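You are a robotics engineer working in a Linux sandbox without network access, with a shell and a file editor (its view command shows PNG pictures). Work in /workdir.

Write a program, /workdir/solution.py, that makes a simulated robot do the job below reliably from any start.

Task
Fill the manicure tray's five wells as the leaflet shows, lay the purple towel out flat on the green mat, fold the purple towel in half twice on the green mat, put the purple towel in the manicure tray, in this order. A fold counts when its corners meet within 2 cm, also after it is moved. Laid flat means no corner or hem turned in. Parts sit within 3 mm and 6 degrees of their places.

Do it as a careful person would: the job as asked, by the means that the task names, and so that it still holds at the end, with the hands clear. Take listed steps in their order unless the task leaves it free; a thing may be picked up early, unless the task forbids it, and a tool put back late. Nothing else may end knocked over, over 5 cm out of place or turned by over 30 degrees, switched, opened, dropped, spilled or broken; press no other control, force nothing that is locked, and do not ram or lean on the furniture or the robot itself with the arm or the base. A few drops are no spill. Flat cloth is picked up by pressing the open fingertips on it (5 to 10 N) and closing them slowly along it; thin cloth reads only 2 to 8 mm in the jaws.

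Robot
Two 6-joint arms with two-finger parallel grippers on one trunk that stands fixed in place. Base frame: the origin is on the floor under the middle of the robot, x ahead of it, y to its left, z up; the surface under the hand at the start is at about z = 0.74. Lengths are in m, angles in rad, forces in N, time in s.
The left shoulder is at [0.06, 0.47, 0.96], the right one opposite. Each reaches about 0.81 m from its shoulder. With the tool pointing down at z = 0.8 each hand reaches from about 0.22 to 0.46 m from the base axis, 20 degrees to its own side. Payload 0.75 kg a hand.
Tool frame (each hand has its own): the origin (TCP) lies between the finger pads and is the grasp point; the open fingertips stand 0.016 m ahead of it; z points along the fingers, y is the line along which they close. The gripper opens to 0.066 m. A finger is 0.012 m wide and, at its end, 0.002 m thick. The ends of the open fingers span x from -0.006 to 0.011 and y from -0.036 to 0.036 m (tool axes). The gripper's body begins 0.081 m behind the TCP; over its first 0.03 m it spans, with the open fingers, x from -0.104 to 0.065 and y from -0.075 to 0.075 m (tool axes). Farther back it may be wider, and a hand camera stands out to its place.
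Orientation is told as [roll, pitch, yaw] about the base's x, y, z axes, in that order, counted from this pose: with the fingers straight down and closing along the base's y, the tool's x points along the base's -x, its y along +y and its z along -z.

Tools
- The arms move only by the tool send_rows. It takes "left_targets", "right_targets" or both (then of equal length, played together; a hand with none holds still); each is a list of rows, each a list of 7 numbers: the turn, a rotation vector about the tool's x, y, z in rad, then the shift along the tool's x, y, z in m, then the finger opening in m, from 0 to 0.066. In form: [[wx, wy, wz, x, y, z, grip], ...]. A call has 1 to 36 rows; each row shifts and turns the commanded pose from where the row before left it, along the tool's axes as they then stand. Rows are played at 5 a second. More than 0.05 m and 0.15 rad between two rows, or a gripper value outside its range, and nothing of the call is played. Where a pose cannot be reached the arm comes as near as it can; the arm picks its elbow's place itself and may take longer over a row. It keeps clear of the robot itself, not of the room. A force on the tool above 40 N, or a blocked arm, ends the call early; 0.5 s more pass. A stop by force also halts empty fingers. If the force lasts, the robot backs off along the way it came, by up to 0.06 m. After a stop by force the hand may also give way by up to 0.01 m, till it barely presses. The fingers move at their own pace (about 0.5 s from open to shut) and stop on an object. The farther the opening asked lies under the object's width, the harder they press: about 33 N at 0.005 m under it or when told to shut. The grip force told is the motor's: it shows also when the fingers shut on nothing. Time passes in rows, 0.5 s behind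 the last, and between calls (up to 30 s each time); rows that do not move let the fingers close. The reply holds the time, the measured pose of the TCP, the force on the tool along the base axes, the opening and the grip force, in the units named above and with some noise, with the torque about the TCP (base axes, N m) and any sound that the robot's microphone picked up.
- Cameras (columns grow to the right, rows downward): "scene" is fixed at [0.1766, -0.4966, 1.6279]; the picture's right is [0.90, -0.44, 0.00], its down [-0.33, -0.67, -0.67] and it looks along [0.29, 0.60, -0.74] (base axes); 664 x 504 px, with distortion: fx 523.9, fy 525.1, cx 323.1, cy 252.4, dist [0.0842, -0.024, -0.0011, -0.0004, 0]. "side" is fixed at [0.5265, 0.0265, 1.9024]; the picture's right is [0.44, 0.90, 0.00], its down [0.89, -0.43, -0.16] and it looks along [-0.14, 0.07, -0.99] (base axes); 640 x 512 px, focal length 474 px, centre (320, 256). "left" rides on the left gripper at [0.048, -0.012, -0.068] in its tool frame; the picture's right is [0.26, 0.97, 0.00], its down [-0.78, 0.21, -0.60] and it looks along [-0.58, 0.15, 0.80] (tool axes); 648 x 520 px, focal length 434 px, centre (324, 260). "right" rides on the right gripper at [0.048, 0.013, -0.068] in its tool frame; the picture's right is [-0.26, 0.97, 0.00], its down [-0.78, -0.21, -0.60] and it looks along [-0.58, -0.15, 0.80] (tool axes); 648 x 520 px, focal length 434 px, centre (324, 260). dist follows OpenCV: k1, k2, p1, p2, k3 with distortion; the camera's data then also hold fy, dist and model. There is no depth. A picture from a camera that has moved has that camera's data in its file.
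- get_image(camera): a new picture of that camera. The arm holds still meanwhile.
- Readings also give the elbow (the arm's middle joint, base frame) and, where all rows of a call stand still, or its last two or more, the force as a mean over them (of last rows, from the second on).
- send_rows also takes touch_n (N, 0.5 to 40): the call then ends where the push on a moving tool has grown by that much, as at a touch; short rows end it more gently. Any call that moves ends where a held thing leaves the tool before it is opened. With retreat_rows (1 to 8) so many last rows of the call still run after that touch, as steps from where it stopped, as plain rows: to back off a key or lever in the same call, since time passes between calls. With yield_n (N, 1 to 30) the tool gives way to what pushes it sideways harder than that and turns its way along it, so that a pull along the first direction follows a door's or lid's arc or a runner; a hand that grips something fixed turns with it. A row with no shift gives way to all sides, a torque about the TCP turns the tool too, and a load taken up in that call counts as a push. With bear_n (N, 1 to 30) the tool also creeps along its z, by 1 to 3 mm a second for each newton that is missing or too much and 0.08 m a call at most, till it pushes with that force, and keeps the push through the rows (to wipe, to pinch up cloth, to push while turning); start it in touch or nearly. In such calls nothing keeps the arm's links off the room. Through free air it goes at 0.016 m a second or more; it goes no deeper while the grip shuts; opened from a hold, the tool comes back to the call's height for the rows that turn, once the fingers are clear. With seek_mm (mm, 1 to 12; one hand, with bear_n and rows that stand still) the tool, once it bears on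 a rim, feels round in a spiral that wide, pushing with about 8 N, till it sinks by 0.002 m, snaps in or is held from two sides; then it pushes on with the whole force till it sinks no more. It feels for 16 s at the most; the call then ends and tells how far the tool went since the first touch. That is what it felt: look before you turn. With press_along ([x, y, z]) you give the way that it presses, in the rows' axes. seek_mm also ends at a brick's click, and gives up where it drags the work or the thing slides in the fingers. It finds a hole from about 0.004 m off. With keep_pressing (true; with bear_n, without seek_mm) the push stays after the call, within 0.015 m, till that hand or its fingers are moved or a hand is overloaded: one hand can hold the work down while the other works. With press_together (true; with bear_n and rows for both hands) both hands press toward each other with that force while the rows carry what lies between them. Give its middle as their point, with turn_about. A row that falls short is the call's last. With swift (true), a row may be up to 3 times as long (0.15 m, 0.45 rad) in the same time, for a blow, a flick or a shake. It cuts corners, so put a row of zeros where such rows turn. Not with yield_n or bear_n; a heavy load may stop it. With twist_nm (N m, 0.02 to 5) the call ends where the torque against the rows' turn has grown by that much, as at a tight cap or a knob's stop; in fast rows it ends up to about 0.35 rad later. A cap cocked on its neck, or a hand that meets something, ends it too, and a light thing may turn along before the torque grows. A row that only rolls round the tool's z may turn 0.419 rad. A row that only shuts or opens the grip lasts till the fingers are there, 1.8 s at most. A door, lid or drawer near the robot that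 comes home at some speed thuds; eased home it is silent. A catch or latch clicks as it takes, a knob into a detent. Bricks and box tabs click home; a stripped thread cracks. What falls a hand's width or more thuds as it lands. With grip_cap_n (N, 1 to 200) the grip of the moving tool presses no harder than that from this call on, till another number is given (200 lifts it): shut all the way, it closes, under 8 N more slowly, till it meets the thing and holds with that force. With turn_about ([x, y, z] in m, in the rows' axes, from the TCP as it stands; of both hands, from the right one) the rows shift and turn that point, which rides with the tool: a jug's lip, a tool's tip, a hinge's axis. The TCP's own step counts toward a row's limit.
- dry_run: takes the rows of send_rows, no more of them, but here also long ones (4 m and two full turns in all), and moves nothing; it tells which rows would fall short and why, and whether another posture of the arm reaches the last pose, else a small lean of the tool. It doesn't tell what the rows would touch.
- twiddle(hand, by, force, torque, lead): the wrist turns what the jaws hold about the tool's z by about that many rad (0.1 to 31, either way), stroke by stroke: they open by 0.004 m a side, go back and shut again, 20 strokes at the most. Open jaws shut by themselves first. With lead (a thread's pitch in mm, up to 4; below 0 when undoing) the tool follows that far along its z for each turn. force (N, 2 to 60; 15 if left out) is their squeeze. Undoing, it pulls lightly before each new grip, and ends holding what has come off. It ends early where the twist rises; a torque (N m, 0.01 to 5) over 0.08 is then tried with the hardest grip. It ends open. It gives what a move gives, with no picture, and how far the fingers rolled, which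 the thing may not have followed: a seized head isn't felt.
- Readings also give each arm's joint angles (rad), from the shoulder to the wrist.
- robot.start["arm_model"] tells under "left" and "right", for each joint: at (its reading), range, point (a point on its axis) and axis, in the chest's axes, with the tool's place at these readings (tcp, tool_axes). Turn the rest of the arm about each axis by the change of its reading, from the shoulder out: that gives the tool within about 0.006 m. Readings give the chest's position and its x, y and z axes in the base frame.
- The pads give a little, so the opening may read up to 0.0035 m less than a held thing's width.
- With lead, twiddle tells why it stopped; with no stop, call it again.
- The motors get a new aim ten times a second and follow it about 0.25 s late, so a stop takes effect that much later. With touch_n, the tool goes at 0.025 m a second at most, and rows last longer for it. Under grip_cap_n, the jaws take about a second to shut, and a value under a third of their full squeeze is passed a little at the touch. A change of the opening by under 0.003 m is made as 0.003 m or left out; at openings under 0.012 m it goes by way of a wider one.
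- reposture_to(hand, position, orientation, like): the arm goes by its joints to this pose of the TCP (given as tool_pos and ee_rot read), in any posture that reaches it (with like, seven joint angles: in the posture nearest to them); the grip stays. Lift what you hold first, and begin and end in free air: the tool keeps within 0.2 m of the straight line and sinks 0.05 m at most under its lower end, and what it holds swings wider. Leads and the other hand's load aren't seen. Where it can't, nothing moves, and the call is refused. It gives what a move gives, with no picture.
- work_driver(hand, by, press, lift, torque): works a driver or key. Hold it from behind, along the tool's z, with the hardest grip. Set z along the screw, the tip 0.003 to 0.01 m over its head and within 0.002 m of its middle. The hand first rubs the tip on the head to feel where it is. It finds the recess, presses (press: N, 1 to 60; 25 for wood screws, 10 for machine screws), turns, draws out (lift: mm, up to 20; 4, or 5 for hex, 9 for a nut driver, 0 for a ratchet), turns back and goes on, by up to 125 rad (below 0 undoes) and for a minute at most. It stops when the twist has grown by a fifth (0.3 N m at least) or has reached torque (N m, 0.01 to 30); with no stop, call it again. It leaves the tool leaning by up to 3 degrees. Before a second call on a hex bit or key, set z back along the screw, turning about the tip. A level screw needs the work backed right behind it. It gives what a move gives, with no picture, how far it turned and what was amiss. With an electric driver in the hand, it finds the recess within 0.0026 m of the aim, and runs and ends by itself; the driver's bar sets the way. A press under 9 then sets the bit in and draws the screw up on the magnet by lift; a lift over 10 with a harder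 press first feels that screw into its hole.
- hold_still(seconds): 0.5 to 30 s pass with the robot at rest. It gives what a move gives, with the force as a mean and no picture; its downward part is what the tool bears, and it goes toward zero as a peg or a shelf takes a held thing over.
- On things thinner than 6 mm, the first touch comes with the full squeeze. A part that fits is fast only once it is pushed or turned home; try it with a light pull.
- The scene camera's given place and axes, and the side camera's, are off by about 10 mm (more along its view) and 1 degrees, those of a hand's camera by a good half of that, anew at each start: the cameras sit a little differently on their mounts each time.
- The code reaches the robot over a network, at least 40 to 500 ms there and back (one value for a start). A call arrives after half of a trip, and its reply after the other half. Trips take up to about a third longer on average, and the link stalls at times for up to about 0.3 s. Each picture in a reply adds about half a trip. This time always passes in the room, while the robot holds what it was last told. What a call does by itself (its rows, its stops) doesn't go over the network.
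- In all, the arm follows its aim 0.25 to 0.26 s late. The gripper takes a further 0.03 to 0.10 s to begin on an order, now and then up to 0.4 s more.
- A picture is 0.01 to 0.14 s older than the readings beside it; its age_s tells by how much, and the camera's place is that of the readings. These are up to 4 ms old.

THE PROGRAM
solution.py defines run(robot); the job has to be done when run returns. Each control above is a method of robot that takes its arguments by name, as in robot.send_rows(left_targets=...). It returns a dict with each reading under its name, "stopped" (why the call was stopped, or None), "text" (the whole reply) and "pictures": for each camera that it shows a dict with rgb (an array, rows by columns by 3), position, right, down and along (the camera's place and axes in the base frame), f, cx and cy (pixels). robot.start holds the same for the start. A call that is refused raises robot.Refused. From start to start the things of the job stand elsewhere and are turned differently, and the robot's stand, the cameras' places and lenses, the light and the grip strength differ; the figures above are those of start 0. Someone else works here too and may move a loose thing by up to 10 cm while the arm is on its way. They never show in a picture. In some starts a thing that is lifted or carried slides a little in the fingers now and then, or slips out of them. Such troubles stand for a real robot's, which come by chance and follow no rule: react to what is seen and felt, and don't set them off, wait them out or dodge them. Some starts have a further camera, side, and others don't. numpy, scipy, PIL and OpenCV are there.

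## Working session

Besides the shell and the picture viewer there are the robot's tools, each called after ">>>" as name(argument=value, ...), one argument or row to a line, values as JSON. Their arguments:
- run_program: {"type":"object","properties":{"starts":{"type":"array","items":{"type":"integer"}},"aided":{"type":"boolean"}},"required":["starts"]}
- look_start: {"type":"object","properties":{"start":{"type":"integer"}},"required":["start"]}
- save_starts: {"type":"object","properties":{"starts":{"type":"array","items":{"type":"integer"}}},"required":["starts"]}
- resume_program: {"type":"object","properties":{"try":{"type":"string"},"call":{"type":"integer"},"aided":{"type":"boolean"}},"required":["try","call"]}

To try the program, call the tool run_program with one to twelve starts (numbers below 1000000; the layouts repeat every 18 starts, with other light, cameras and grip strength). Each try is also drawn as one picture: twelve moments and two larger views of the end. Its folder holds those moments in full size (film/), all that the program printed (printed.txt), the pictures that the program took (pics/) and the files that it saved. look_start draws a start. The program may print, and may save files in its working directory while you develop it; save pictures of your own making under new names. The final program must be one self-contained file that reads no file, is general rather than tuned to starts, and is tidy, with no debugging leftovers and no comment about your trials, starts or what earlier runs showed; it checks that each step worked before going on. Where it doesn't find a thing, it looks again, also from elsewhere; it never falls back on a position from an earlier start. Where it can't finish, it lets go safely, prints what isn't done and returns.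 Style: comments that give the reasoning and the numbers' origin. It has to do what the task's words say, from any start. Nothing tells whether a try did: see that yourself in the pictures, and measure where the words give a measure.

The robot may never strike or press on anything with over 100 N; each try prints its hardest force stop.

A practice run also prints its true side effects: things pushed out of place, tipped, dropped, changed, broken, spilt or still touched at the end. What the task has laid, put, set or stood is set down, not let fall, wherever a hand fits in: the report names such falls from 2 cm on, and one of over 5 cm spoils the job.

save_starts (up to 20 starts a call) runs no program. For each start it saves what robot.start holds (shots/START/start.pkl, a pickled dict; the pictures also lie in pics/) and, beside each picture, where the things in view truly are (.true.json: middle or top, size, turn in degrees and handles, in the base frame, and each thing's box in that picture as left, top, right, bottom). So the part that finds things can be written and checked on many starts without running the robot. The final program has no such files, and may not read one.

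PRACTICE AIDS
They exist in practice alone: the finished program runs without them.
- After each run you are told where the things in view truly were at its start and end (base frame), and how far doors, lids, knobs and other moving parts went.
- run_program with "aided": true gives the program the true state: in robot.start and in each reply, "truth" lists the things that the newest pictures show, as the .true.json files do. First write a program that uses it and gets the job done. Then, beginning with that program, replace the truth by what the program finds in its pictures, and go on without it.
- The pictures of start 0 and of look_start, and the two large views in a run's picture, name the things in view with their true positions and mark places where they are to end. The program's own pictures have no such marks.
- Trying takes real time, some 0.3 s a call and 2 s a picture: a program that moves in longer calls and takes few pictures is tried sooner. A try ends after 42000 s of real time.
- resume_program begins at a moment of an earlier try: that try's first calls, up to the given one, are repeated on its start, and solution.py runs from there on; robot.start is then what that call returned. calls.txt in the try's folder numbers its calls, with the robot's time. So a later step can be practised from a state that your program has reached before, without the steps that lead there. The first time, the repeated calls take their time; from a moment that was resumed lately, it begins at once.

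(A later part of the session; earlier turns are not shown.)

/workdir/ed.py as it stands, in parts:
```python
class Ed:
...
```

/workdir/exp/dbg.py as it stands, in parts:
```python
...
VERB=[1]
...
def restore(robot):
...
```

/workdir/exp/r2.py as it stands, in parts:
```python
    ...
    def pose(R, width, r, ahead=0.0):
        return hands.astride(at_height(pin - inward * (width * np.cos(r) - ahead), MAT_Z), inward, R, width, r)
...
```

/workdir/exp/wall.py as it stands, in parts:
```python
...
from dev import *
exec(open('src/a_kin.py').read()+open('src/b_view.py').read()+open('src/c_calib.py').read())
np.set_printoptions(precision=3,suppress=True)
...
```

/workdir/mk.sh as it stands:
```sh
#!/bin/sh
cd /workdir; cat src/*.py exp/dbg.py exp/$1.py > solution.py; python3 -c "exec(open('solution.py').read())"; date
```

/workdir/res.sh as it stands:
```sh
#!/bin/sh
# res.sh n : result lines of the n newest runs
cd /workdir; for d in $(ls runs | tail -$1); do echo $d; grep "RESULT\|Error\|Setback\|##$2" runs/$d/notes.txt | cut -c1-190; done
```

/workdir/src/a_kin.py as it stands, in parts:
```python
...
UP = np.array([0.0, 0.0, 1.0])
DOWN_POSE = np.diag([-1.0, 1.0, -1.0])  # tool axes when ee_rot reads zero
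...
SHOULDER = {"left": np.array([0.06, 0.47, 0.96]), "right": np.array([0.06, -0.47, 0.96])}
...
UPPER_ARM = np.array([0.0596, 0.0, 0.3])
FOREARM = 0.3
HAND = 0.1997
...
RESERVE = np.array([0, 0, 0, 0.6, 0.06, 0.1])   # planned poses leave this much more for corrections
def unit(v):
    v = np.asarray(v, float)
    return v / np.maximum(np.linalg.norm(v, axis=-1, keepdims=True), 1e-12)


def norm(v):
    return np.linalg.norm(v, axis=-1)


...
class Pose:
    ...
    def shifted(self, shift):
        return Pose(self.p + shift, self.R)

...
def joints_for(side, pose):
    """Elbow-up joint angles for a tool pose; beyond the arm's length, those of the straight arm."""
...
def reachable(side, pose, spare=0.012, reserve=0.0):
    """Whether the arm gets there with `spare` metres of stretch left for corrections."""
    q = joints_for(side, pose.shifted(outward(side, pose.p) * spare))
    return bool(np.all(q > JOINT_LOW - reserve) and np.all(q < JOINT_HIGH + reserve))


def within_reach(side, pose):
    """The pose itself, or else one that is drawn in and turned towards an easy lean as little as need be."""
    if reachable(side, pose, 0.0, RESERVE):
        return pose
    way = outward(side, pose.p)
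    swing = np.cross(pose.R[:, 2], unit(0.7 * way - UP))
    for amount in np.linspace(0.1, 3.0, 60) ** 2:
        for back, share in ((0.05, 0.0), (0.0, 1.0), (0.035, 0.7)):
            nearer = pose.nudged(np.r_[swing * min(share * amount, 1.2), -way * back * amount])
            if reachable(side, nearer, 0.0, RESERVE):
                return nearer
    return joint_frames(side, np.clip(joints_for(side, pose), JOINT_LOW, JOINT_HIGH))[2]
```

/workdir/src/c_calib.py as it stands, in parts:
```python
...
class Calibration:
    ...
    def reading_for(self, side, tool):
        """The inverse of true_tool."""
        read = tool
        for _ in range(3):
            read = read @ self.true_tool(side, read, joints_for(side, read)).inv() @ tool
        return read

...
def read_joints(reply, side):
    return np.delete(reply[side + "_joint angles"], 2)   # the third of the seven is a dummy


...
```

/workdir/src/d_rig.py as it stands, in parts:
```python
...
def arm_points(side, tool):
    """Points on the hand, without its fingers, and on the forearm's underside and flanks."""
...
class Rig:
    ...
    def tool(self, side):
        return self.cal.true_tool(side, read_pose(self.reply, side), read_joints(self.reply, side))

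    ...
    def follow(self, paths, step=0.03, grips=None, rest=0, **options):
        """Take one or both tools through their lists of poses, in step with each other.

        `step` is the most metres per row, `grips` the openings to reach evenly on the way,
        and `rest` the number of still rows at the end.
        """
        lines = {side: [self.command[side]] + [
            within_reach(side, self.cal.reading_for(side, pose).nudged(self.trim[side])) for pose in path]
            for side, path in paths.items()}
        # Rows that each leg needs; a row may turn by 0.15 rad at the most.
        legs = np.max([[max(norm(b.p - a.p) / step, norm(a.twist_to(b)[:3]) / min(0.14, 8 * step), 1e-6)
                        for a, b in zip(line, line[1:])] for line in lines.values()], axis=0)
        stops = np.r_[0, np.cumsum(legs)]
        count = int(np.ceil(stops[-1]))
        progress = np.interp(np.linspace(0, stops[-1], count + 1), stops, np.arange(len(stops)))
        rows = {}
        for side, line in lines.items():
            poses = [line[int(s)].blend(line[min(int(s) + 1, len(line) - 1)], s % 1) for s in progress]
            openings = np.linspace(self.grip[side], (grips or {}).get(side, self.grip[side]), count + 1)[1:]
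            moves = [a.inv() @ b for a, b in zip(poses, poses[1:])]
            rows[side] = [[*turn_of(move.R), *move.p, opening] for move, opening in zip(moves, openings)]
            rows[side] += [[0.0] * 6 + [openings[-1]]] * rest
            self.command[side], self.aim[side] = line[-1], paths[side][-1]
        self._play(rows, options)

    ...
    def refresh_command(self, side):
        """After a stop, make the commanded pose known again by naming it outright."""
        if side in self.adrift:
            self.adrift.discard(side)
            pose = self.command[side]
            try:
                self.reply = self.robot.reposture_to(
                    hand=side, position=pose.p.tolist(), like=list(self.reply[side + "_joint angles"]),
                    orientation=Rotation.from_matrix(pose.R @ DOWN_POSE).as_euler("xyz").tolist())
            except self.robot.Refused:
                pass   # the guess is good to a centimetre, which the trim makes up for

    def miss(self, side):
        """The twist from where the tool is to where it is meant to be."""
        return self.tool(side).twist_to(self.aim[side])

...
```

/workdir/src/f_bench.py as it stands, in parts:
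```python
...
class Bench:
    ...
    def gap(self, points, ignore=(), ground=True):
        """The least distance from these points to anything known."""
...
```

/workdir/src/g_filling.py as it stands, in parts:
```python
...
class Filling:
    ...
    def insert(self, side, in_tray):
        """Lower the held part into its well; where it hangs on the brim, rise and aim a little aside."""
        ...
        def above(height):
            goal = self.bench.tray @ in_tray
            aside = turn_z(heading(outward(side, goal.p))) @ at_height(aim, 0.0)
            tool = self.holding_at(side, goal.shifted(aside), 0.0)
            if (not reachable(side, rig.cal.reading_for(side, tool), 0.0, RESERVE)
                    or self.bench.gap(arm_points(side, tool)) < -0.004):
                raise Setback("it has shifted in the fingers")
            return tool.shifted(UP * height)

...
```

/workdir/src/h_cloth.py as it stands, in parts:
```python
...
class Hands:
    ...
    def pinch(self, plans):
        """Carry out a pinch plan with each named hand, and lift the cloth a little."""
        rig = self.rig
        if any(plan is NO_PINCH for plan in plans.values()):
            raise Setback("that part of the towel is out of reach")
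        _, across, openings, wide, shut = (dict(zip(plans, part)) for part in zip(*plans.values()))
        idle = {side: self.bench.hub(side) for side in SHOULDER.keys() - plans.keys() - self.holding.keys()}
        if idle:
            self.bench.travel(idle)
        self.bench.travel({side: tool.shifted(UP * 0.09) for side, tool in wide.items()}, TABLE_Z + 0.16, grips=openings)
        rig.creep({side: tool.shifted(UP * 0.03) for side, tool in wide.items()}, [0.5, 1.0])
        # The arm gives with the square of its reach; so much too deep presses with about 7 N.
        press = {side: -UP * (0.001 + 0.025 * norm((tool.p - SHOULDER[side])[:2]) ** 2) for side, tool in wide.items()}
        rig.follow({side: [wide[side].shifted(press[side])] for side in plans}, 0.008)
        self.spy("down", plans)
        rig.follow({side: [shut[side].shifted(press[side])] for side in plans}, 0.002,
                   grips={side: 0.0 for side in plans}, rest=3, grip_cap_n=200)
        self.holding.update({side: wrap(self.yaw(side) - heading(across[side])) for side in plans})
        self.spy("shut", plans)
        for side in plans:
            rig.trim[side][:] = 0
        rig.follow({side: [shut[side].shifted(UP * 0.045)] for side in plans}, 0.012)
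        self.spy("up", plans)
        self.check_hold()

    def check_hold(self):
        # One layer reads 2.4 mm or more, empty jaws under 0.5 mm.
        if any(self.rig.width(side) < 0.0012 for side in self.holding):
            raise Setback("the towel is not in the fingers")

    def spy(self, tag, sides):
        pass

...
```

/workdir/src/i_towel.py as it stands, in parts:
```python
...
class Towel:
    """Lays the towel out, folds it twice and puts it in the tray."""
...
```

```bash
cd /workdir && ./res.sh 7
```

```text
043_start18
[273 540s v102] RESULT aside 0.028
[380 818s v134] RESULT fold1 A 8,-1 B 14,1 | 7,-1,6 -1,0,17 -1,393,6 13,394,6 | 141,5 143,387 -2,396 turn -1
[409 894s v141] RESULT fold2 A 9,-2 B 17,11 B-A 10,5 SPREAD 25 | 7,-1,6 -2,1,15 4,-1,27 21,11,29 | 142,-1 147,194 -5,200 turn -1
[437 962s v148] RESULT even A 10,1 B 9,15 B-A 8,1 SPREAD 19 | 6,3,6 -4,2,13 5,-4,21 14,11,28 | 146,2 146,190 0,188 turn -4
[462 1029s v153] RESULT stow A 15,5 B 3,13 B-A 0,3 SPREAD 16 | 2,-4,9 -13,-9,12 -7,-10,19 -3,3,32 | turn 1
[462 1029s v153] RESULT aside 0.042
[587 1341s v185] ## towel: the move was stopped: stopped in row 3 (right hand): the arm was blocked; the commanded pose is now the measured one
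[636 1413s v193] ## towel: the towel is not in the fingers
043_start19
[266 438s v100] RESULT aside 0.042
[377 685s v134] RESULT fold1 A 4,1 B 5,3 | 4,2,6 0,0,16 -5,393,11 -1,397,6 | 137,10 141,395 -4,394 turn -1
[412 777s v143] RESULT fold2 A 4,1 B 2,17 B-A 4,-1 SPREAD 17 | 2,11,6 -2,10,16 3,1,21 5,18,27 | 146,9 147,201 -1,202 turn 0
[441 839s v150] RESULT even A 16,6 B -2,16 B-A -3,-5 SPREAD 19 | 16,7,7 0,1,25 6,-9,33 4,7,38 | 150,-6 148,189 1,192 turn -1
[468 908s v156] RESULT stow A 1,11 B -5,14 B-A 1,-5 SPREAD 17 | -3,-4,9 -3,-15,17 1,-22,28 -5,-7,30 | turn -87
[468 908s v156] RESULT aside 0.028
[477 929s v158] ## towel: the move was stopped: stopped in row 5 (left hand): the force on the tool passed its limit at 40 N (the readings are from after the stop); the commanded pose is now
[715 1456s v222] RESULT fold1 A 4,0 B 7,2 | 4,0,6 0,0,11 -8,394,12 -1,396,7 | 134,10 140,390 -7,396 turn -0
[748 1532s v231] RESULT fold2 A 4,0 B 2,13 B-A -2,12 SPREAD 18 | 3,-2,6 -1,-2,11 -2,3,22 1,16,25 | 139,-5 143,188 -4,196 turn 2
[776 1594s v238] RESULT even A 2,3 B -4,12 B-A -2,6 SPREAD 13 | 3,2,6 0,-1,11 1,0,20 -2,12,25 | 149,-4 149,193 0,196 turn 1
[806 1669s v244] RESULT stow A 2,5 B -1,9 B-A 1,6 SPREAD 13 | -8,-5,9 -10,-10,13 -8,-6,20 -9,3,29 | turn -89
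043_start20
[224 387s v90] ## cream jar: it has shifted in the fingers
[249 442s v95] ## cream jar: it is no longer where it was
[260 463s v98] ## cream jar: it is no longer where it was
[271 484s v101] ## cream jar: it is no longer where it was
[282 505s v104] ## cream jar: it is no longer where it was
[293 527s v107] ## cream jar: it is no longer where it was
[304 547s v110] ## cream jar: it is no longer where it was
[315 568s v113] ## cream jar: it is no longer where it was
[326 589s v116] ## cream jar: it is no longer where it was
[337 610s v119] ## cream jar: it is no longer where it was
[348 632s v122] ## cream jar: it is no longer where it was
[359 653s v125] ## cream jar: it is no longer where it was
[370 674s v128] ## cream jar: it is no longer where it was
[381 696s v131] ## cream jar: it is no longer where it was
[392 718s v134] ## cream jar: it is no longer where it was
[403 739s v137] ## cream jar: it is no longer where it was
043_start24
[266 429s v100] RESULT aside 0.028
[318 541s v114] ## towel: the towel is not in the fingers
[414 754s v140] RESULT fold1 A 6,2 B 10,5 | 4,0,6 -2,-2,13 3,392,9 13,397,6 | 132,3 129,387 4,394 turn 0
[451 838s v149] RESULT fold2 A 5,2 B 2,17 B-A 6,3 SPREAD 17 | 2,4,6 -3,2,13 5,-3,20 7,14,30 | 137,2 144,195 -7,197 turn -1
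[479 898s v156] RESULT even A 0,5 B -2,10 B-A 10,-5 SPREAD 17 | -1,13,6 -1,8,11 10,0,16 8,11,28 | 156,3 152,195 4,201 turn 9
[510 981s v163] RESULT stow A -3,11 B 0,7 B-A 9,-7 SPREAD 19 | -10,7,9 -7,-3,10 0,-9,20 1,-2,31 | turn -5
[510 981s v163] RESULT aside 0.042
[521 1005s v166] ## towel: the move was stopped: stopped in row 5 (left hand): the force on the tool passed its limit at 42 N (the readings are from after the stop); the commanded pose is no
[538 1038s v169] ## towel: the move was stopped: stopped in row 5 (left hand): the force on the tool passed its limit at 45 N (the readings are from after the stop); the commanded pose is no
043_start27
[270 420s v101] RESULT aside 0.042
[374 651s v131] RESULT fold1 A 5,3 B 10,3 | 5,3,6 0,0,13 -7,395,10 3,398,6 | 123,6 129,392 -6,396 turn 0
[405 716s v138] RESULT fold2 A 5,1 B 7,20 B-A 8,-5 SPREAD 21 | 3,15,6 -2,15,12 5,0,17 12,20,30 | 149,7 150,202 -1,207 turn 4
[430 772s v143] RESULT even A 2,6 B 1,14 B-A 13,-2 SPREAD 16 | 2,12,6 0,6,10 13,0,15 14,14,30 | 155,3 151,199 4,201 turn 9
[461 848s v150] RESULT stow A 7,9 B -4,11 B-A 5,-9 SPREAD 19 | 6,4,9 -1,-5,12 9,-15,14 5,-4,32 | turn -91
[461 848s v150] RESULT aside 0.028
[517 981s v163] ## towel: the move was stopped: stopped in row 6 (left hand): the force on the tool passed its limit at 40 N (the readings are from after the stop); the commanded pose is now
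[562 1060s v179] RESULT fold1 A 6,-5 B 2,-5 | 7,-1,6 1,4,10 3,399,11 5,394,6 | 143,2 139,395 3,400 turn 0
[592 1121s v186] RESULT fold2 A 7,-5 B 2,28 B-A 28,6 SPREAD 37 | 7,0,6 0,5,9 31,-5,26 32,23,30 | 146,5 151,202 -5,195 turn -2
[620 1177s v193] RESULT even A 1,4 B -11,28 B-A 44,-1 SPREAD 51 | 0,-1,6 -2,-5,10 48,-17,18 37,10,28 | 177,24 162,190 16,192 turn 4
[648 1242s v199] RESULT stow A 1,2 B -16,28 B-A 38,5 SPREAD 47 | -9,-17,9 -10,-19,15 36,-27,33 20,1,41 | turn -91
043_start31
[312 527s v116] RESULT aside 0.042
[382 683s v134] ## towel: the towel is not in the fingers
[482 909s v164] RESULT fold1 A 12,0 B 5,0 | 11,-1,6 -1,-1,12 2,394,17 7,394,6 | 148,7 145,393 3,396 turn 1
[516 990s v173] RESULT fold2 A 11,-2 B 4,19 B-A 6,2 SPREAD 19 | 9,10,6 -2,11,11 8,3,15 12,21,24 | 153,5 152,199 1,204 turn 3
[541 1051s v178] RESULT even A 159,77 B -2,10 B-A -66,-43 SPREAD 177 | 157,91,6 -2,13,6 12,3,6 10,14,23 | 141,29 131,221 10,208 turn 3
[569 1122s v184] RESULT stow A 123,70 B -4,15 B-A -51,-44 SPREAD 142 | 129,61,9 5,-9,9 18,-25,26 14,-10,33 | turn -83
[569 1122s v184] RESULT aside 0.028
[599 1190s v192] ## towel: the move was stopped: stopped in row 5 (right hand): the held thing left the tool; the commanded pose is now the measured one
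[700 1404s v222] RESULT fold1 A 11,-1 B 8,2 | 11,0,6 0,0,8 -5,395,14 3,398,6 | 137,4 142,398 -5,398 turn -1
[735 1490s v231] RESULT fold2 A 11,0 B 9,17 B-A 6,7 SPREAD 23 | 9,-1,6 -2,-1,9 5,-2,28 15,15,29 | 146,-2 148,194 -2,198 turn 1
[760 1550s v236] RESULT even A 138,113 B -5,12 B-A -58,-56 SPREAD 178 | 130,121,6 -7,8,6 6,2,12 1,14,21 | 85,202 160,221 -75,159 turn -11
[788 1620s v242] RESULT stow A 178,69 B -3,13 B-A -81,-48 SPREAD 191 | 152,74,9 -26,5,25 -16,-15,27 -20,-2,43 | turn -83
043_start33
[267 449s v101] RESULT aside 0.028
[393 739s v137] RESULT fold1 A 8,-1 B 9,-2 | 8,-1,6 0,0,13 -4,396,10 5,394,6 | 131,4 133,390 -2,396 turn 1
[427 820s v146] RESULT fold2 A 8,0 B 2,17 B-A 1,2 SPREAD 17 | 7,8,6 -1,8,13 3,2,23 5,19,29 | 131,11 142,203 -11,202 turn 0
[455 881s v153] RESULT even A 14,0 B 2,16 B-A -5,4 SPREAD 16 | 15,1,6 1,2,11 3,-3,25 4,13,35 | 146,0 146,192 0,190 turn 9
[482 949s v159] RESULT stow A 5,3 B 1,11 B-A 1,1 SPREAD 11 | -5,-1,9 -10,-4,14 -7,-8,24 -6,4,31 | turn -8
[482 949s v159] RESULT aside 0.042
[614 1240s v197] RESULT fold1 A 7,-2 B 4,0 | 7,-2,6 0,0,11 -5,395,11 -1,395,6 | 128,9 134,393 -6,394 turn 0
[647 1319s v206] RESULT fold2 A 7,-3 B 8,28 B-A 34,3 SPREAD 44 | 6,0,6 -1,3,11 33,-10,23 41,18,34 | 127,12 138,205 -11,193 turn -2
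[675 1381s v213] RESULT even A 20,169 B 6,-8 B-A -38,133 SPREAD 224 | 136,175,6 116,7,6 85,228,6 91,220,19 | 106,-18 107,277 -1,218 turn -64
[681 1397s v213] ## towel: the move was stopped: stopped in row 18 (left hand): the force on the tool passed its limit at 40 N (the readings are from after the stop); the commanded pose is n
[700 1437s v217] ## towel: the move was stopped: stopped in row 6 (right hand): the force on the tool passed its limit at 40 N (the readings are from after the stop); the commanded pose is n
```

```bash
cd /workdir && grep -n -A22 'RESULT fold1 A 6,-5' runs/043_start27/notes.txt | cut -c1-220; grep -n -A22 'RESULT fold1 A 7,-2' runs/043_start33/notes.txt | cut -c1-220; C=1 python3 show.py 4 0.75 043_27 171 172 181 182 183:186 043_33 189 190 201:206
```

```text
202:[562 1060s v179] RESULT fold1 A 6,-5 B 2,-5 | 7,-1,6 1,4,10 3,399,11 5,394,6 | 143,2 139,395 3,400 turn 0
203-[562 1060s v179] quad [ 351.6 -111.1] [ 494.2 -108. ] [488.5 284.8] [352.3 289.4]
204-[562 1060s v179] CKPT fold_across
205-[567 1068s v179]    down l w48.9 nip[380 276   0] miss[ 1 -1  0] 
206-[568 1072s v179]    shut l w6.6 nip[382 257   1] miss[-1 -7 -1] 
207-[569 1073s v179]    up l w6.6 nip[373 256  36] miss[ 8 -5 13] 
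208-[570 1077s v179]    high l w6.6 nip[397  85 169] miss[ 4 -2  9] 
209-[574 1089s v181] footprint 0.0421 489,-103:66 342,214:74 350,-97:102 485,167:111 491,-43:147 | 354,-107,6 383,94,181 376,93,192 348,-102,10 open 0.3 top 193
210-[578 1099s v181]    laid l w6.6 nip[369 -59  27] miss[0 0 0] 
211-[579 1100s v181]    open l w24.6 nip[369 -59  23] miss[0 0 4] 
212-[585 1111s v183] footprint 0.0293 485,-103:94 348,87:108 489,87:110 344,-93:116 376,-107:150 | 349,-107,6 375,-86,30 372,-114,26 342,-102,9 open 0.26 top 52
213-[592 1121s v186] inspect {'right': array([ 342. , -105.2])} 349,-107,6 375,-86,30 372,-114,26 342,-102,9 open 0.26 top 52
214-[592 1121s v186] RESULT fold2 A 7,-5 B 2,28 B-A 28,6 SPREAD 37 | 7,0,6 0,5,9 31,-5,26 32,23,30 | 146,5 151,202 -5,195 turn -2
215-[592 1121s v186] A seen at [6.  3.2] was [ 9.6 -6. ]
216-[592 1121s v186] quad [ 342.  -105.2] [ 488.  -105.2] [500.   90.9] [344.1  89.6]
217-[592 1121s v186] CKPT even_out
218-[597 1132s v186]    down l w65.7 nip[358 -86   3] miss[ 0  1 -5] 
219-[598 1137s v186]    shut l w8.1 nip[375 -69   4] miss[ 4  9 -5] 
220-[599 1138s v186]    up l w7.8 nip[373 -52  25] miss[ 5 -8 29] 
221-[601 1144s v186]    dangling l w7.5 nip[489 126 263] miss[ 1  0 10] 
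222-[604 1152s v186]    laid l w7.2 nip[375 -20  26] miss[-1  1 -6] 
223-[605 1152s v186]    open l w25.2 nip[375 -21  26] miss[-2  2 -6] 
224-[610 1162s v188] footprint 0.0328 519,-19:96 342,-55:98 483,143:108 350,137:114 475,-57:116 394,-65:147 | 340,-56,6 377,-43,28 389,-70,18 339,-60,10 open 0.29 top 32
216:[614 1240s v197] RESULT fold1 A 7,-2 B 4,0 | 7,-2,6 0,0,11 -5,395,11 -1,395,6 | 128,9 134,393 -6,394 turn 0
217-[614 1240s v197] quad [ 330.2 -110.9] [ 458.1 -101.8] [463.3 282. ] [323.9 283.4]
218-[614 1240s v197] CKPT fold_across
219-[619 1250s v197]    down l w49.2 nip[367 268   3] miss[-1  1 -3] 
220-[620 1254s v197]    shut l w12.8 nip[370 248   4] miss[-4 -4 -4] 
221-[621 1256s v197]    up l w9.6 nip[361 244  41] miss[4 1 9] 
222-[622 1260s v197]    high l w9.6 nip[391  82 176] miss[4 0 2] 
223-[627 1275s v199] footprint 0.0397 312,215:70 330,-105:106 443,-103:111 441,177:112 469,-63:126 465,-22:128 316,24:146 | 328,-112,6 361,96,174 350,98,184 321,-110,11 open 0.29 top 203
224-[631 1287s v199]    laid l w9.6 nip[364 -65  27] miss[-2 -1  0] 
225-[632 1288s v199]    open l w27.6 nip[364 -66  26] miss[-1  0  1] 
226-[637 1297s v201] footprint 0.0293 447,-105:95 461,83:102 320,-99:111 360,-127:122 328,83:127 396,-123:147 | 319,-112,6 354,-95,34 345,-123,23 312,-109,11 open 0.26 top 52
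227-[640 1303s v203] footprint 0.0286 447,-105:95 461,83:101 320,-99:111 328,83:125 356,-117:140 | 319,-112,6 354,-95,34 345,-123,23 312,-109,11 open 0.26 top 52
228-[647 1319s v206] inspect {'right': array([ 319.1, -108.9])} 319,-112,6 354,-95,34 345,-123,23 312,-109,11 open 0.26 top 52
229-[647 1319s v206] RESULT fold2 A 7,-3 B 8,28 B-A 34,3 SPREAD 44 | 6,0,6 -1,3,11 33,-10,23 41,18,34 | 127,12 138,205 -11,193 turn -2
230-[647 1319s v206] A seen at [ 8.7 -0. ] was [11.1 -2. ]
231-[647 1319s v206] quad [ 319.1 -108.9] [ 446.5 -101.3] [463.5  91.5] [314.  84.]
232-[647 1319s v206] CKPT even_out
233-[652 1331s v206]    down l w64.4 nip[334 -90   8] miss[  0   1 -11] 
234-[653 1335s v206]    shut l w3.6 nip[347 -74   7] miss[ 6 12 -8] 
235-[654 1337s v206]    up l w3.6 nip[352 -57  32] miss[ 1 -5 23] 
236-[656 1344s v206]    dangling l w3.2 nip[455 126 272] miss[3 3 1] 
237-[659 1352s v206]    laid l w3.2 nip[349 -22  17] miss[0 0 3] 
238-[660 1353s v206]    open l w21.2 nip[349 -21  16] miss[0 0 4] 
```

View /workdir/v/m.png

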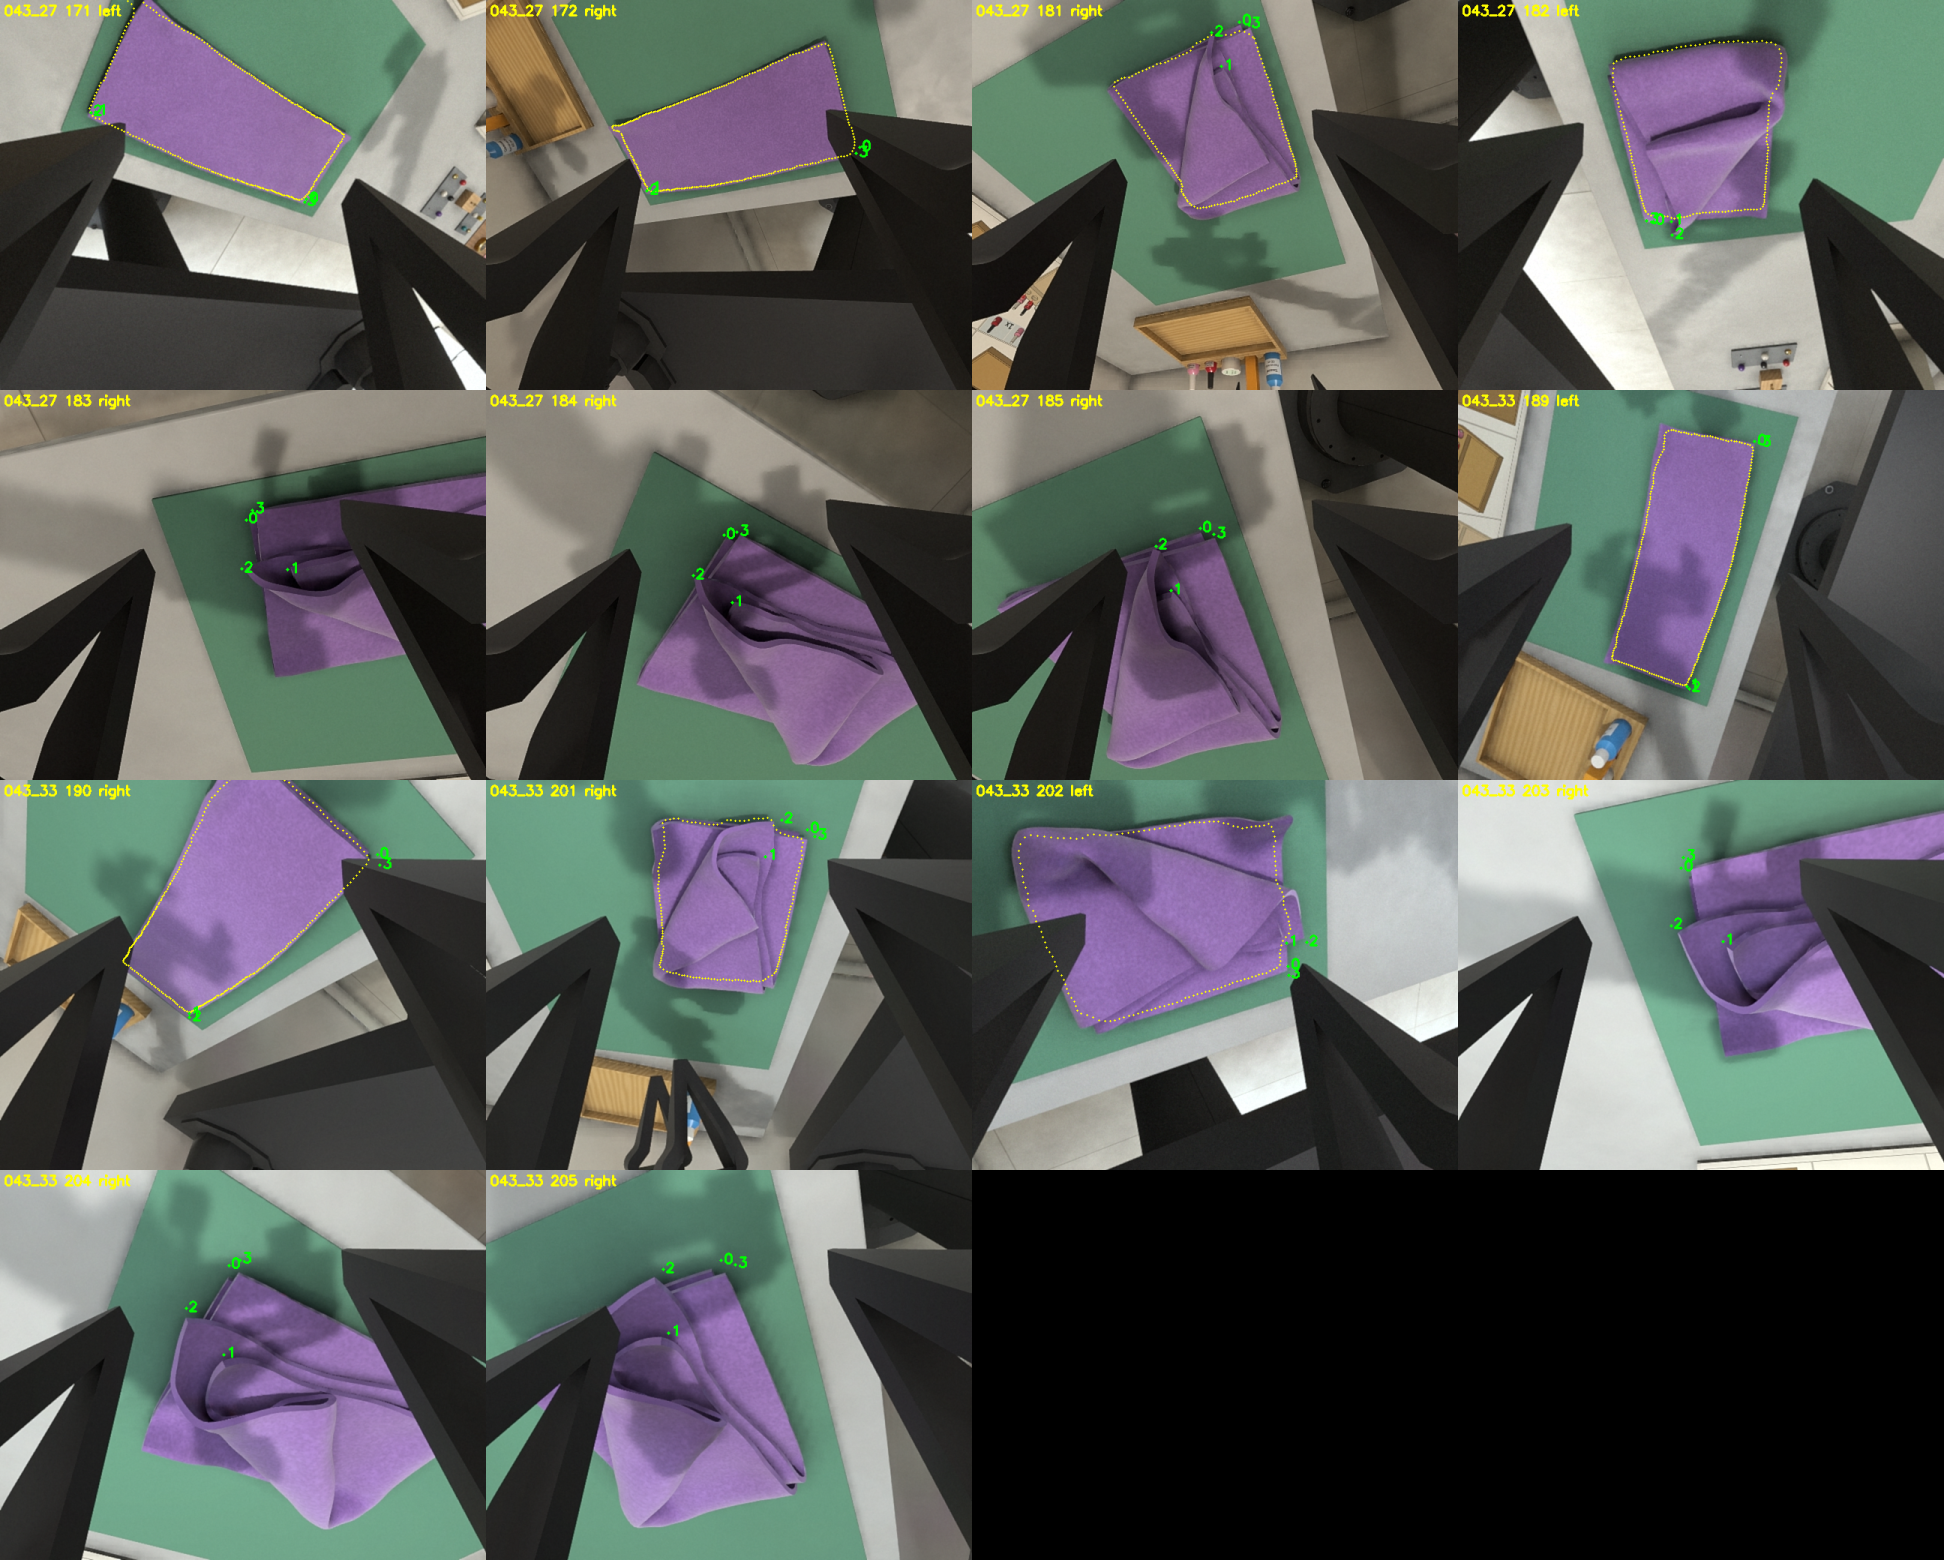

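```bash
cd /workdir && cat ed.py && python3 - <<'E'
from ed import Ed
with Ed('a_kin.py') as r:
    r('''def within_reach(side, pose):
    """The pose itself, or else one that is drawn in and turned towards an easy lean as little as need be."""
    if reachable(side, pose, 0.0, RESERVE):
''','''def attainable(side, pose):
    """Whether a pose may be commanded. A straighter arm than this reads false forces, and its elbow may snap through."""
    return reachable(side, pose, 0.004, RESERVE)


def within_reach(side, pose):
    """The pose itself, or else one that is drawn in and turned towards an easy lean as little as need be."""
    if attainable(side, pose):
''')
    r("if reachable(side, nearer, 0.0, RESERVE):","if attainable(side, nearer):")
with Ed('g_filling.py') as r:
    r('''            if (not reachable(side, rig.cal.reading_for(side, tool), 0.0, RESERVE)
                    or self.bench.gap(arm_points(side, tool)) < -0.004):
''','''            if not attainable(side, rig.cal.reading_for(side, tool)) or self.bench.gap(arm_points(side, tool)) < -0.004:
''')
with Ed('d_rig.py') as r:
    r('''        lines = {side: [self.command[side]] + [
''','''        for side in paths:
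            if read_joints(self.reply, side)[2] < 0.2:   # the elbow is bent the wrong way
                self.adrift.add(side)
                self.refresh_command(side)
        lines = {side: [self.command[side]] + [
''')
    r('''s % 1) for s in progress]
''','''s % 1) for s in progress]
            poses[1:-1] = [drawn_in(side, pose) for pose in poses[1:-1]]
''')
    r('''            pose = self.command[side]
            try:
                self.reply = self.robot.reposture_to(
                    hand=side, position=pose.p.tolist(), like=list(self.reply[side + "_joint angles"]),
                    orientation=Rotation.from_matrix(pose.R @ DOWN_POSE).as_euler("xyz").tolist())
''','''            pose = within_reach(side, self.command[side])
            try:
                self.reply = self.robot.reposture_to(
                    hand=side, position=pose.p.tolist(), like=np.insert(joints_for(side, pose), 2, 0.0).tolist(),
                    orientation=Rotation.from_matrix(pose.R @ DOWN_POSE).as_euler("xyz").tolist())
                self.command[side] = pose
''')
with Ed('a_kin.py') as r:
    r('''def within_reach(side, pose):
''','''def drawn_in(side, pose):
    """The pose, shifted towards the shoulder if the wrist would else come within 4 mm of full stretch."""
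    wrist = pose.p - HAND * pose.R[:, 2] - SHOULDER[side]
    return pose.shifted(unit(wrist) * min(0.0, norm(UPPER_ARM) + FOREARM - 0.004 - norm(wrist)))


def within_reach(side, pose):
''')
with Ed('h_cloth.py') as r:
    r('''        # The arm gives with the square of its reach; so much too deep presses with about 7 N.
        press = {side: -UP * (0.001 + 0.025 * norm((tool.p - SHOULDER[side])[:2]) ** 2) for side, tool in wide.items()}
        rig.follow({side: [wide[side].shifted(press[side])] for side in plans}, 0.008)
        self.spy("down", plans)
        rig.follow({side: [shut[side].shifted(press[side])] for side in plans}, 0.002,
''','''        heights = self.press_down(wide, 0.03)
        self.spy("down", plans)
        rig.follow({side: [shut[side].shifted(UP * heights[side])] for side in plans}, 0.002,
''')
    r('''    def check_hold(self):
''','''    def press_down(self, tools, height):
        """Lower the hands step by step from a height above these poses until they press. Returns the last heights."""
        # An arm gives with the square of its reach; so much too deep presses with about 7 N.
        gives = {side: 0.001 + 0.025 * norm((tool.p - SHOULDER[side])[:2]) ** 2 for side, tool in tools.items()}
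        heights, going = dict.fromkeys(tools, height), list(tools)
        while going:
            heights.update({side: max(heights[side] - 1.4 * gives[side], -gives[side]) for side in going})
            self.rig.follow({side: [tools[side].shifted(UP * heights[side])] for side in going}, 0.008)
            # Cloth that is thicker than was thought ends it early.
            going = [side for side in going if heights[side] > -gives[side] and self.rig.miss(side)[5] > -1.8 * gives[side]]
        return heights

    def check_hold(self):
''')
E
grep -n "def read_joints" -A4 src/c_calib.py; cat exp/mock.py | head -60
```

```text
class Ed:
    def __init__(s,f): s.f='/workdir/src/'+f; s.s=open(s.f).read()
    def __enter__(s): return s
    def __exit__(s,t,*a):
        if t is None: open(s.f,'w').write(s.s)
    def __call__(s,a,b):
        assert s.s.count(a)==1,(s.s.count(a),a)
        s.s=s.s.replace(a,b)
    def between(s,a,b,new):
        assert s.s.count(a)==1,(s.s.count(a),a)
        i=s.s.index(a);j=s.s.index(b,i+1) if b else len(s.s);s.s=s.s[:i]+new+s.s[j:]
185:def read_joints(reply, side):
186-    return np.delete(reply[side + "_joint angles"], 2)   # the third of the seven is a dummy
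187-
188-
189-def bare_table(view):
from dev import *
import time,sys,traceback
exec(lib());ATTEMPTS=1
np.set_printoptions(precision=3,suppress=True,linewidth=200)
class Fake:
    class Refused(Exception): pass
    def __init__(s,st):
        s.start=st;s.r={k:v for k,v in st.items() if k!='pictures'};s.p={k:read_pose(st,k) for k in SHOULDER};s.t=0;s.worst={};s.tag=''
    def send_rows(s,**kw):
        n=0;T={k:kw[k+'_targets'] for k in SHOULDER if k+'_targets' in kw};n=len(next(iter(T.values())))
        tag='/'.join(f.name for f in traceback.extract_stack()[1:-3])[-45:]
        for i in range(n):
            for k in T:
                r=np.array(T[k][i]);assert norm(r[:3])<=.15 and norm(r[3:6])<=.05 and 0<=r[6]<=.066,r
                q0=joints_for(k,s.p[k]);s.p[k]=s.p[k]@Pose(r[3:6],turn(r[:3]));s.r[k+'_width']=max(r[6],.003)
                q=joints_for(k,s.p[k])
                for nm,val,lim in(('room',B.room(k,s.p[k],r[6],['tray'],True),.004),('jump',-abs(q-q0).max(),-.7),('reach',reachable(k,s.p[k],-.004,RESERVE+.01)*1.,.5),('apart',B.apart(k,s.p[k],s.p[OTHER[k]]),.04)):
                    if val<lim: s.worst[nm,k,tag]=min(s.worst.get((nm,k,tag),9),round(float(val),3))
                s.r[k+'_joint angles']=np.insert(q,2,0);s.r[k+'_tool_pos']=s.p[k].p;s.r[k+'_ee_rot']=Rotation.from_matrix(s.p[k].R@DOWN_POSE).as_euler('xyz')
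        s.t+=n/5+.6;s.r['stopped']=None;return dict(s.r)
    def get_image(s,camera): return s.start
def shape(P):
    f=Footprint.__new__(Footprint);f.views=[];f.z=MAT_Z;f.grid=Grid(*WORK_AREA,.002);m=np.zeros(f.grid.shape,np.uint8)
    cv2.fillPoly(m,[f.grid.cells(np.array(P)).round().astype(np.int32)],1);f.mask=m>0;f.area=m.sum()*4e-6;f.middle=f.grid.xy[f.mask].mean(0);f.outline=f.grid.points(outlines(f.mask,1.)[0][0]);return f
def box(x0,x1,y0,y1): return shape([[x0,y0],[x1,y0],[x1,y1],[x0,y1]])
Bench.register=lambda s,v:True
for st_i in map(int,os.environ['S'].split()):
    st,seen=load(st_i);rb=Fake(st);rig=Rig(rb);B=Bench(rig);t0=time.time()
    mx,my=seen['green matT']['top'][:2];tr=seen['manicure tray']
    rig.cal.put('mat',np.array([mx,my,0]));rig.cal.put('tray',np.r_[tr['centre'][:2],np.radians(tr['yaw'])])
    B.places={p:B.tray@p.well for p in PARTS}
    T=Towel(B);T.last_seen=np.array(seen['purple towel']['centre']);far=min(mx+.146,.685);y=my-.01;e=my-.185;x1=max(mx-.025,.46);sg=(-1)**st_i
    W=np.array([[.06,.24],[-.15,.05],[-.11,.01],[-.17,-.07],[.06,-.22]])*[1,sg]+[mx,.04]
    Footprint.hem_share=lambda s,a,b:float(min(norm(a-W[3]),norm(b-W[3]))<.02 or s.area>.1)
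    c=B.tray.outer([[x,yy,0] for x,yy in((-.105,-.1),(.043,-.1),(.043,.1),(-.105,.1))])[:,:2]
    Q=[shape(np.array(seen['purple towel']['corners'])[:,:2]),shape(W),box(far-.26,far,y-.198,y+.198),box(far-.293,far,y-.198,y+.198),box(x1-.137,x1+.01,my-.19,my+.213),box(x1-.137,x1+.01,e,e+.2),shape(c)]
    x=mx-.11
    Q2=[shape([[x,.03*g],[x-.08,-.07*g],[x,-.25*g],[x+.08,-.07*g]]) for g in(1,-1)]+[box(x1-.137,x1+.01,e,e+.2)]*3
    def see(spots,d=.4,z=0): T.hands.glance(np.array(spots),[],d);return Q.pop(0)
    def see_end(p,r,z=0): T.hands.glance(round_about(p,r),[],.28);return Q2.pop(0)
    T.see=see;T.see_end=see_end;L=[.36,.47];h0=T.hang
    def hang(k):
        try:h0(k)
        except Setback as ex: assert 'hang' in str(ex),ex
        return L.pop(0)
    T.hang=hang
    try: T.stow(T.fold_across(T.fold_lengthwise(T.lay_flat())))
    except Exception: print(traceback.format_exc()[-700:])
    print('start',st_i,mx,my,'t %.0f cpu %.0f'%(rb.t,time.time()-t0))
    for k,v in rb.worst.items(): print('   ',*k,v)
```

```bash
cd /workdir && cat > exp/e11.py <<'E'
ASIDE=.06
@spied
def run(robot):
    VERB.clear()
    b,tag,ex=restore(robot);t=Towel(b)
    q=ex['q']
    getattr(t,tag)(q)
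SPYPICS=['down','shut','up','high','laid']
E
./mk.sh e11
```

```text
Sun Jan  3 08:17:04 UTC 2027
```

>>> resume_program(
  try="043_start27",
  call=562,
  aided=true,
)

```text
start 27: the program ran to its end; ended at 1129 s after 42 calls; force stops 1, the hardest at 40 N; side effects: none; picture: runs/044_start27/film.png
truly, at the start (base frame, m): manicure tray middle [0.643, 0.477, 0.751], turned 88.0 degrees; red polish bottle middle [0.306, 0.2, 0.775], turned 3.0 degrees; remover bottle middle [0.329, 0.36, 0.789], turned 120.0 degrees; cuticle cream jar middle [0.427, 0.437, 0.76], turned -6.0 degrees; pink polish bottle middle [0.309, -0.164, 0.775], turned -20.0 degrees; nail buffer block middle [0.462, -0.227, 0.785], turned 54.0 degrees; purple towel middle [0.57, -0.345, 0.762], its own corners [[0.508, -0.251, 0.743], [0.527, -0.393, 0.743], [0.651, -0.448, 0.743], [0.59, -0.195, 0.743]], 29% lying open; green mat top [0.511, 0.07, 0.743], turned 90.0 degrees; manicure tray top [0.642, 0.446, 0.746], turned 178.0 degrees
truly, at the end (base frame, m): manicure tray middle [0.643, 0.476, 0.751], turned 88.0 degrees; red polish bottle middle [0.702, 0.577, 0.783], turned -4.0 degrees; remover bottle middle [0.546, 0.583, 0.797], turned -2.0 degrees; cuticle cream jar middle [0.65, 0.579, 0.768], turned -114.0 degrees; pink polish bottle middle [0.75, 0.576, 0.783], turned -1.0 degrees; nail buffer block middle [0.597, 0.581, 0.793], turned 177.0 degrees; purple towel middle [0.422, -0.005, 0.755], its own corners [[0.349, -0.105, 0.746], [0.365, -0.082, 0.767], [0.359, -0.104, 0.76], [0.343, -0.099, 0.749]], 27% lying open; green mat top [0.511, 0.07, 0.743], turned 90.0 degrees; manicure tray top [0.642, 0.445, 0.746], turned 178.0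 degrees
[42 1129s v14] end real 1637 cpu 6 MB 187
```

>>> resume_program(
  try="043_start31",
  call=516,
  aided=true,
)

```text
start 31: the program ran to its end; ended at 1054 s after 33 calls; force stops 0; side effects: none; picture: runs/045_start31/film.png
truly, at the start (base frame, m): manicure tray middle [0.521, 0.48, 0.751], turned -82.0 degrees; red polish bottle middle [0.27, 0.36, 0.775], turned 84.0 degrees; remover bottle middle [0.325, 0.565, 0.789], turned 120.0 degrees; cuticle cream jar middle [0.282, 0.463, 0.76], turned 67.0 degrees; pink polish bottle middle [0.278, -0.228, 0.775], turned 115.0 degrees; nail buffer block middle [0.346, -0.292, 0.785], turned 177.0 degrees; purple towel middle [0.545, -0.335, 0.763], its own corners [[0.472, -0.248, 0.743], [0.511, -0.378, 0.742], [0.634, -0.431, 0.743], [0.551, -0.276, 0.775]], 26% lying open; green mat top [0.461, 0.07, 0.743], turned 90.0 degrees; manicure tray top [0.516, 0.511, 0.746], turned 8.0 degrees
truly, at the end (base frame, m): manicure tray middle [0.519, 0.48, 0.751], turned -82.0 degrees; red polish bottle middle [0.477, 0.371, 0.783], turned -172.0 degrees; remover bottle middle [0.631, 0.391, 0.797], turned -173.0 degrees; cuticle cream jar middle [0.525, 0.377, 0.775], turned 75.0 degrees; pink polish bottle middle [0.43, 0.364, 0.783], turned -172.0 degrees; nail buffer block middle [0.583, 0.384, 0.793], turned 8.0 degrees; purple towel middle [0.39, 0.055, 0.759], its own corners [[0.335, -0.06, 0.761], [0.481, 0.026, 0.746], [0.325, -0.058, 0.748], [0.339, -0.069, 0.746]], 28% lying open; green mat top [0.461, 0.07, 0.743], turned 90.0 degrees; manicure tray top [0.515, 0.511, 0.746], turned 8.0 degrees
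[33 1054s v11] end real 1463 cpu 4 MB 187
```

```bash
cd /workdir; for d in $(ls runs | tail -2); do echo $d; cut -c1-200 runs/$d/notes.txt; done
```

```text
044_start27
[0 0s v0] restored fold_across 1059.6 1059.8 0.0
[2 0s v2] quad [ 351.6 -111.1] [ 494.2 -108. ] [488.5 284.8] [352.3 289.4]
[2 0s v2] CKPT fold_across
[12 1071s v3]    down l w48.9 nip[412 276   0] miss[ 0 -1 -1] 358,-114,6 360,281,6 357,286,11 352,-109,10 open 0.5 top 28
[14 1075s v4]    shut l w9.0 nip[415 257   1] miss[-2 -6 -1] 355,-107,6 379,286,6 373,287,29 349,-102,10 open 0.49 top 32
[16 1077s v5]    up l w4.5 nip[405 254  34] miss[ 7 -3 15] 355,-107,6 374,283,25 359,277,56 349,-102,10 open 0.48 top 61
[18 1081s v6]    high l w4.5 nip[431  84 168] miss[ 2 -1 10] 355,-106,6 404,117,160 378,94,193 349,-101,10 open 0.29 top 195
[23 1095s v8] footprint 0.0405 348,207:67 493,-101:100 352,-97:104 483,165:110 | 355,-106,6 404,117,160 378,95,192 349,-101,10 open 0.29 top 195
[28 1106s v9]    laid l w4.5 nip[402 -57  24] miss[ 0 -2  3] 349,-105,6 364,-63,39 360,-89,41 343,-99,10 open 0.26 top 74
[29 1107s v9]    open l w22.5 nip[401 -57  22] miss[ 1 -2  5] 
[35 1118s v11] footprint 0.0303 493,83:107 352,93:109 487,-103:110 346,-91:117 | 349,-105,6 365,-82,27 359,-104,20 343,-99,9 open 0.27 top 40
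[42 1129s v14] inspect {'right': array([ 343. , -103.8])} 349,-105,6 365,-82,27 359,-104,20 343,-99,9 open 0.27 top 40
[42 1129s v14] RESULT fold2 A 6,-6 B 6,22 B-A 16,9 SPREAD 28 | 6,1,6 0,7,9 16,2,20 22,24,27 | 158,0 154,194 5,202 turn -0
[42 1129s v14] A seen at [6.  1.8] was [ 8.6 -7.3]
[42 1129s v14] end real 1637 cpu 6 MB 187
045_start31
[0 0s v0] restored even_out 990.0 990.2 0.0020000000000000018
[2 0s v2] quad [ 319.9 -123.9] [ 472.4 -112. ] [462.4  82.3] [310.8  79.8]
[2 0s v2] CKPT even_out
[10 1004s v3]    down l w64.9 nip[ 335 -107   12] miss[  0   4 -15] 334,-101,24 333,-114,6 321,-113,13 332,-121,16 open 0.27 top 36
[12 1009s v4]    shut l w7.7 nip[349 -90  14] miss[  4  13 -15] 347,-87,40 330,-112,13 346,-85,20 352,-98,23 open 0.25 top 40
[14 1012s v5]    up l w7.4 nip[351 -71  38] miss[ 1 -5 16] 350,-69,65 326,-104,10 348,-66,44 355,-79,47 open 0.25 top 65
[16 1018s v5]    dangling l w7.4 nip[458 118 273] miss[-3 -1  0] 
[20 1027s v6]    laid l w7.3 nip[350 -37  22] miss[-1  1 -2] 351,-40,48 481,27,6 347,-34,28 355,-47,30 open 0.27 top 60
[21 1028s v6]    open l w25.3 nip[349 -37  20] miss[0 1 0] 
[26 1038s v8] footprint 0.0310 499,67:90 471,-19:101 421,157:106 342,-71:114 298,105:116 302,50:153 | 335,-60,21 481,26,6 325,-58,8 339,-69,6 open 0.28 top 57
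[33 1054s v11] inspect {'right': array([329.4, -77.9])} 335,-60,21 481,26,6 325,-58,8 339,-69,6 open 0.28 top 57
[33 1054s v11] RESULT even A 177,15 B 0,10 B-A -80,-18 SPREAD 177 | 178,29,6 1,14,8 10,-2,6 10,8,21 | 204,128 154,150 50,185 turn 23
[33 1054s v11] end real 1463 cpu 4 MB 187
```

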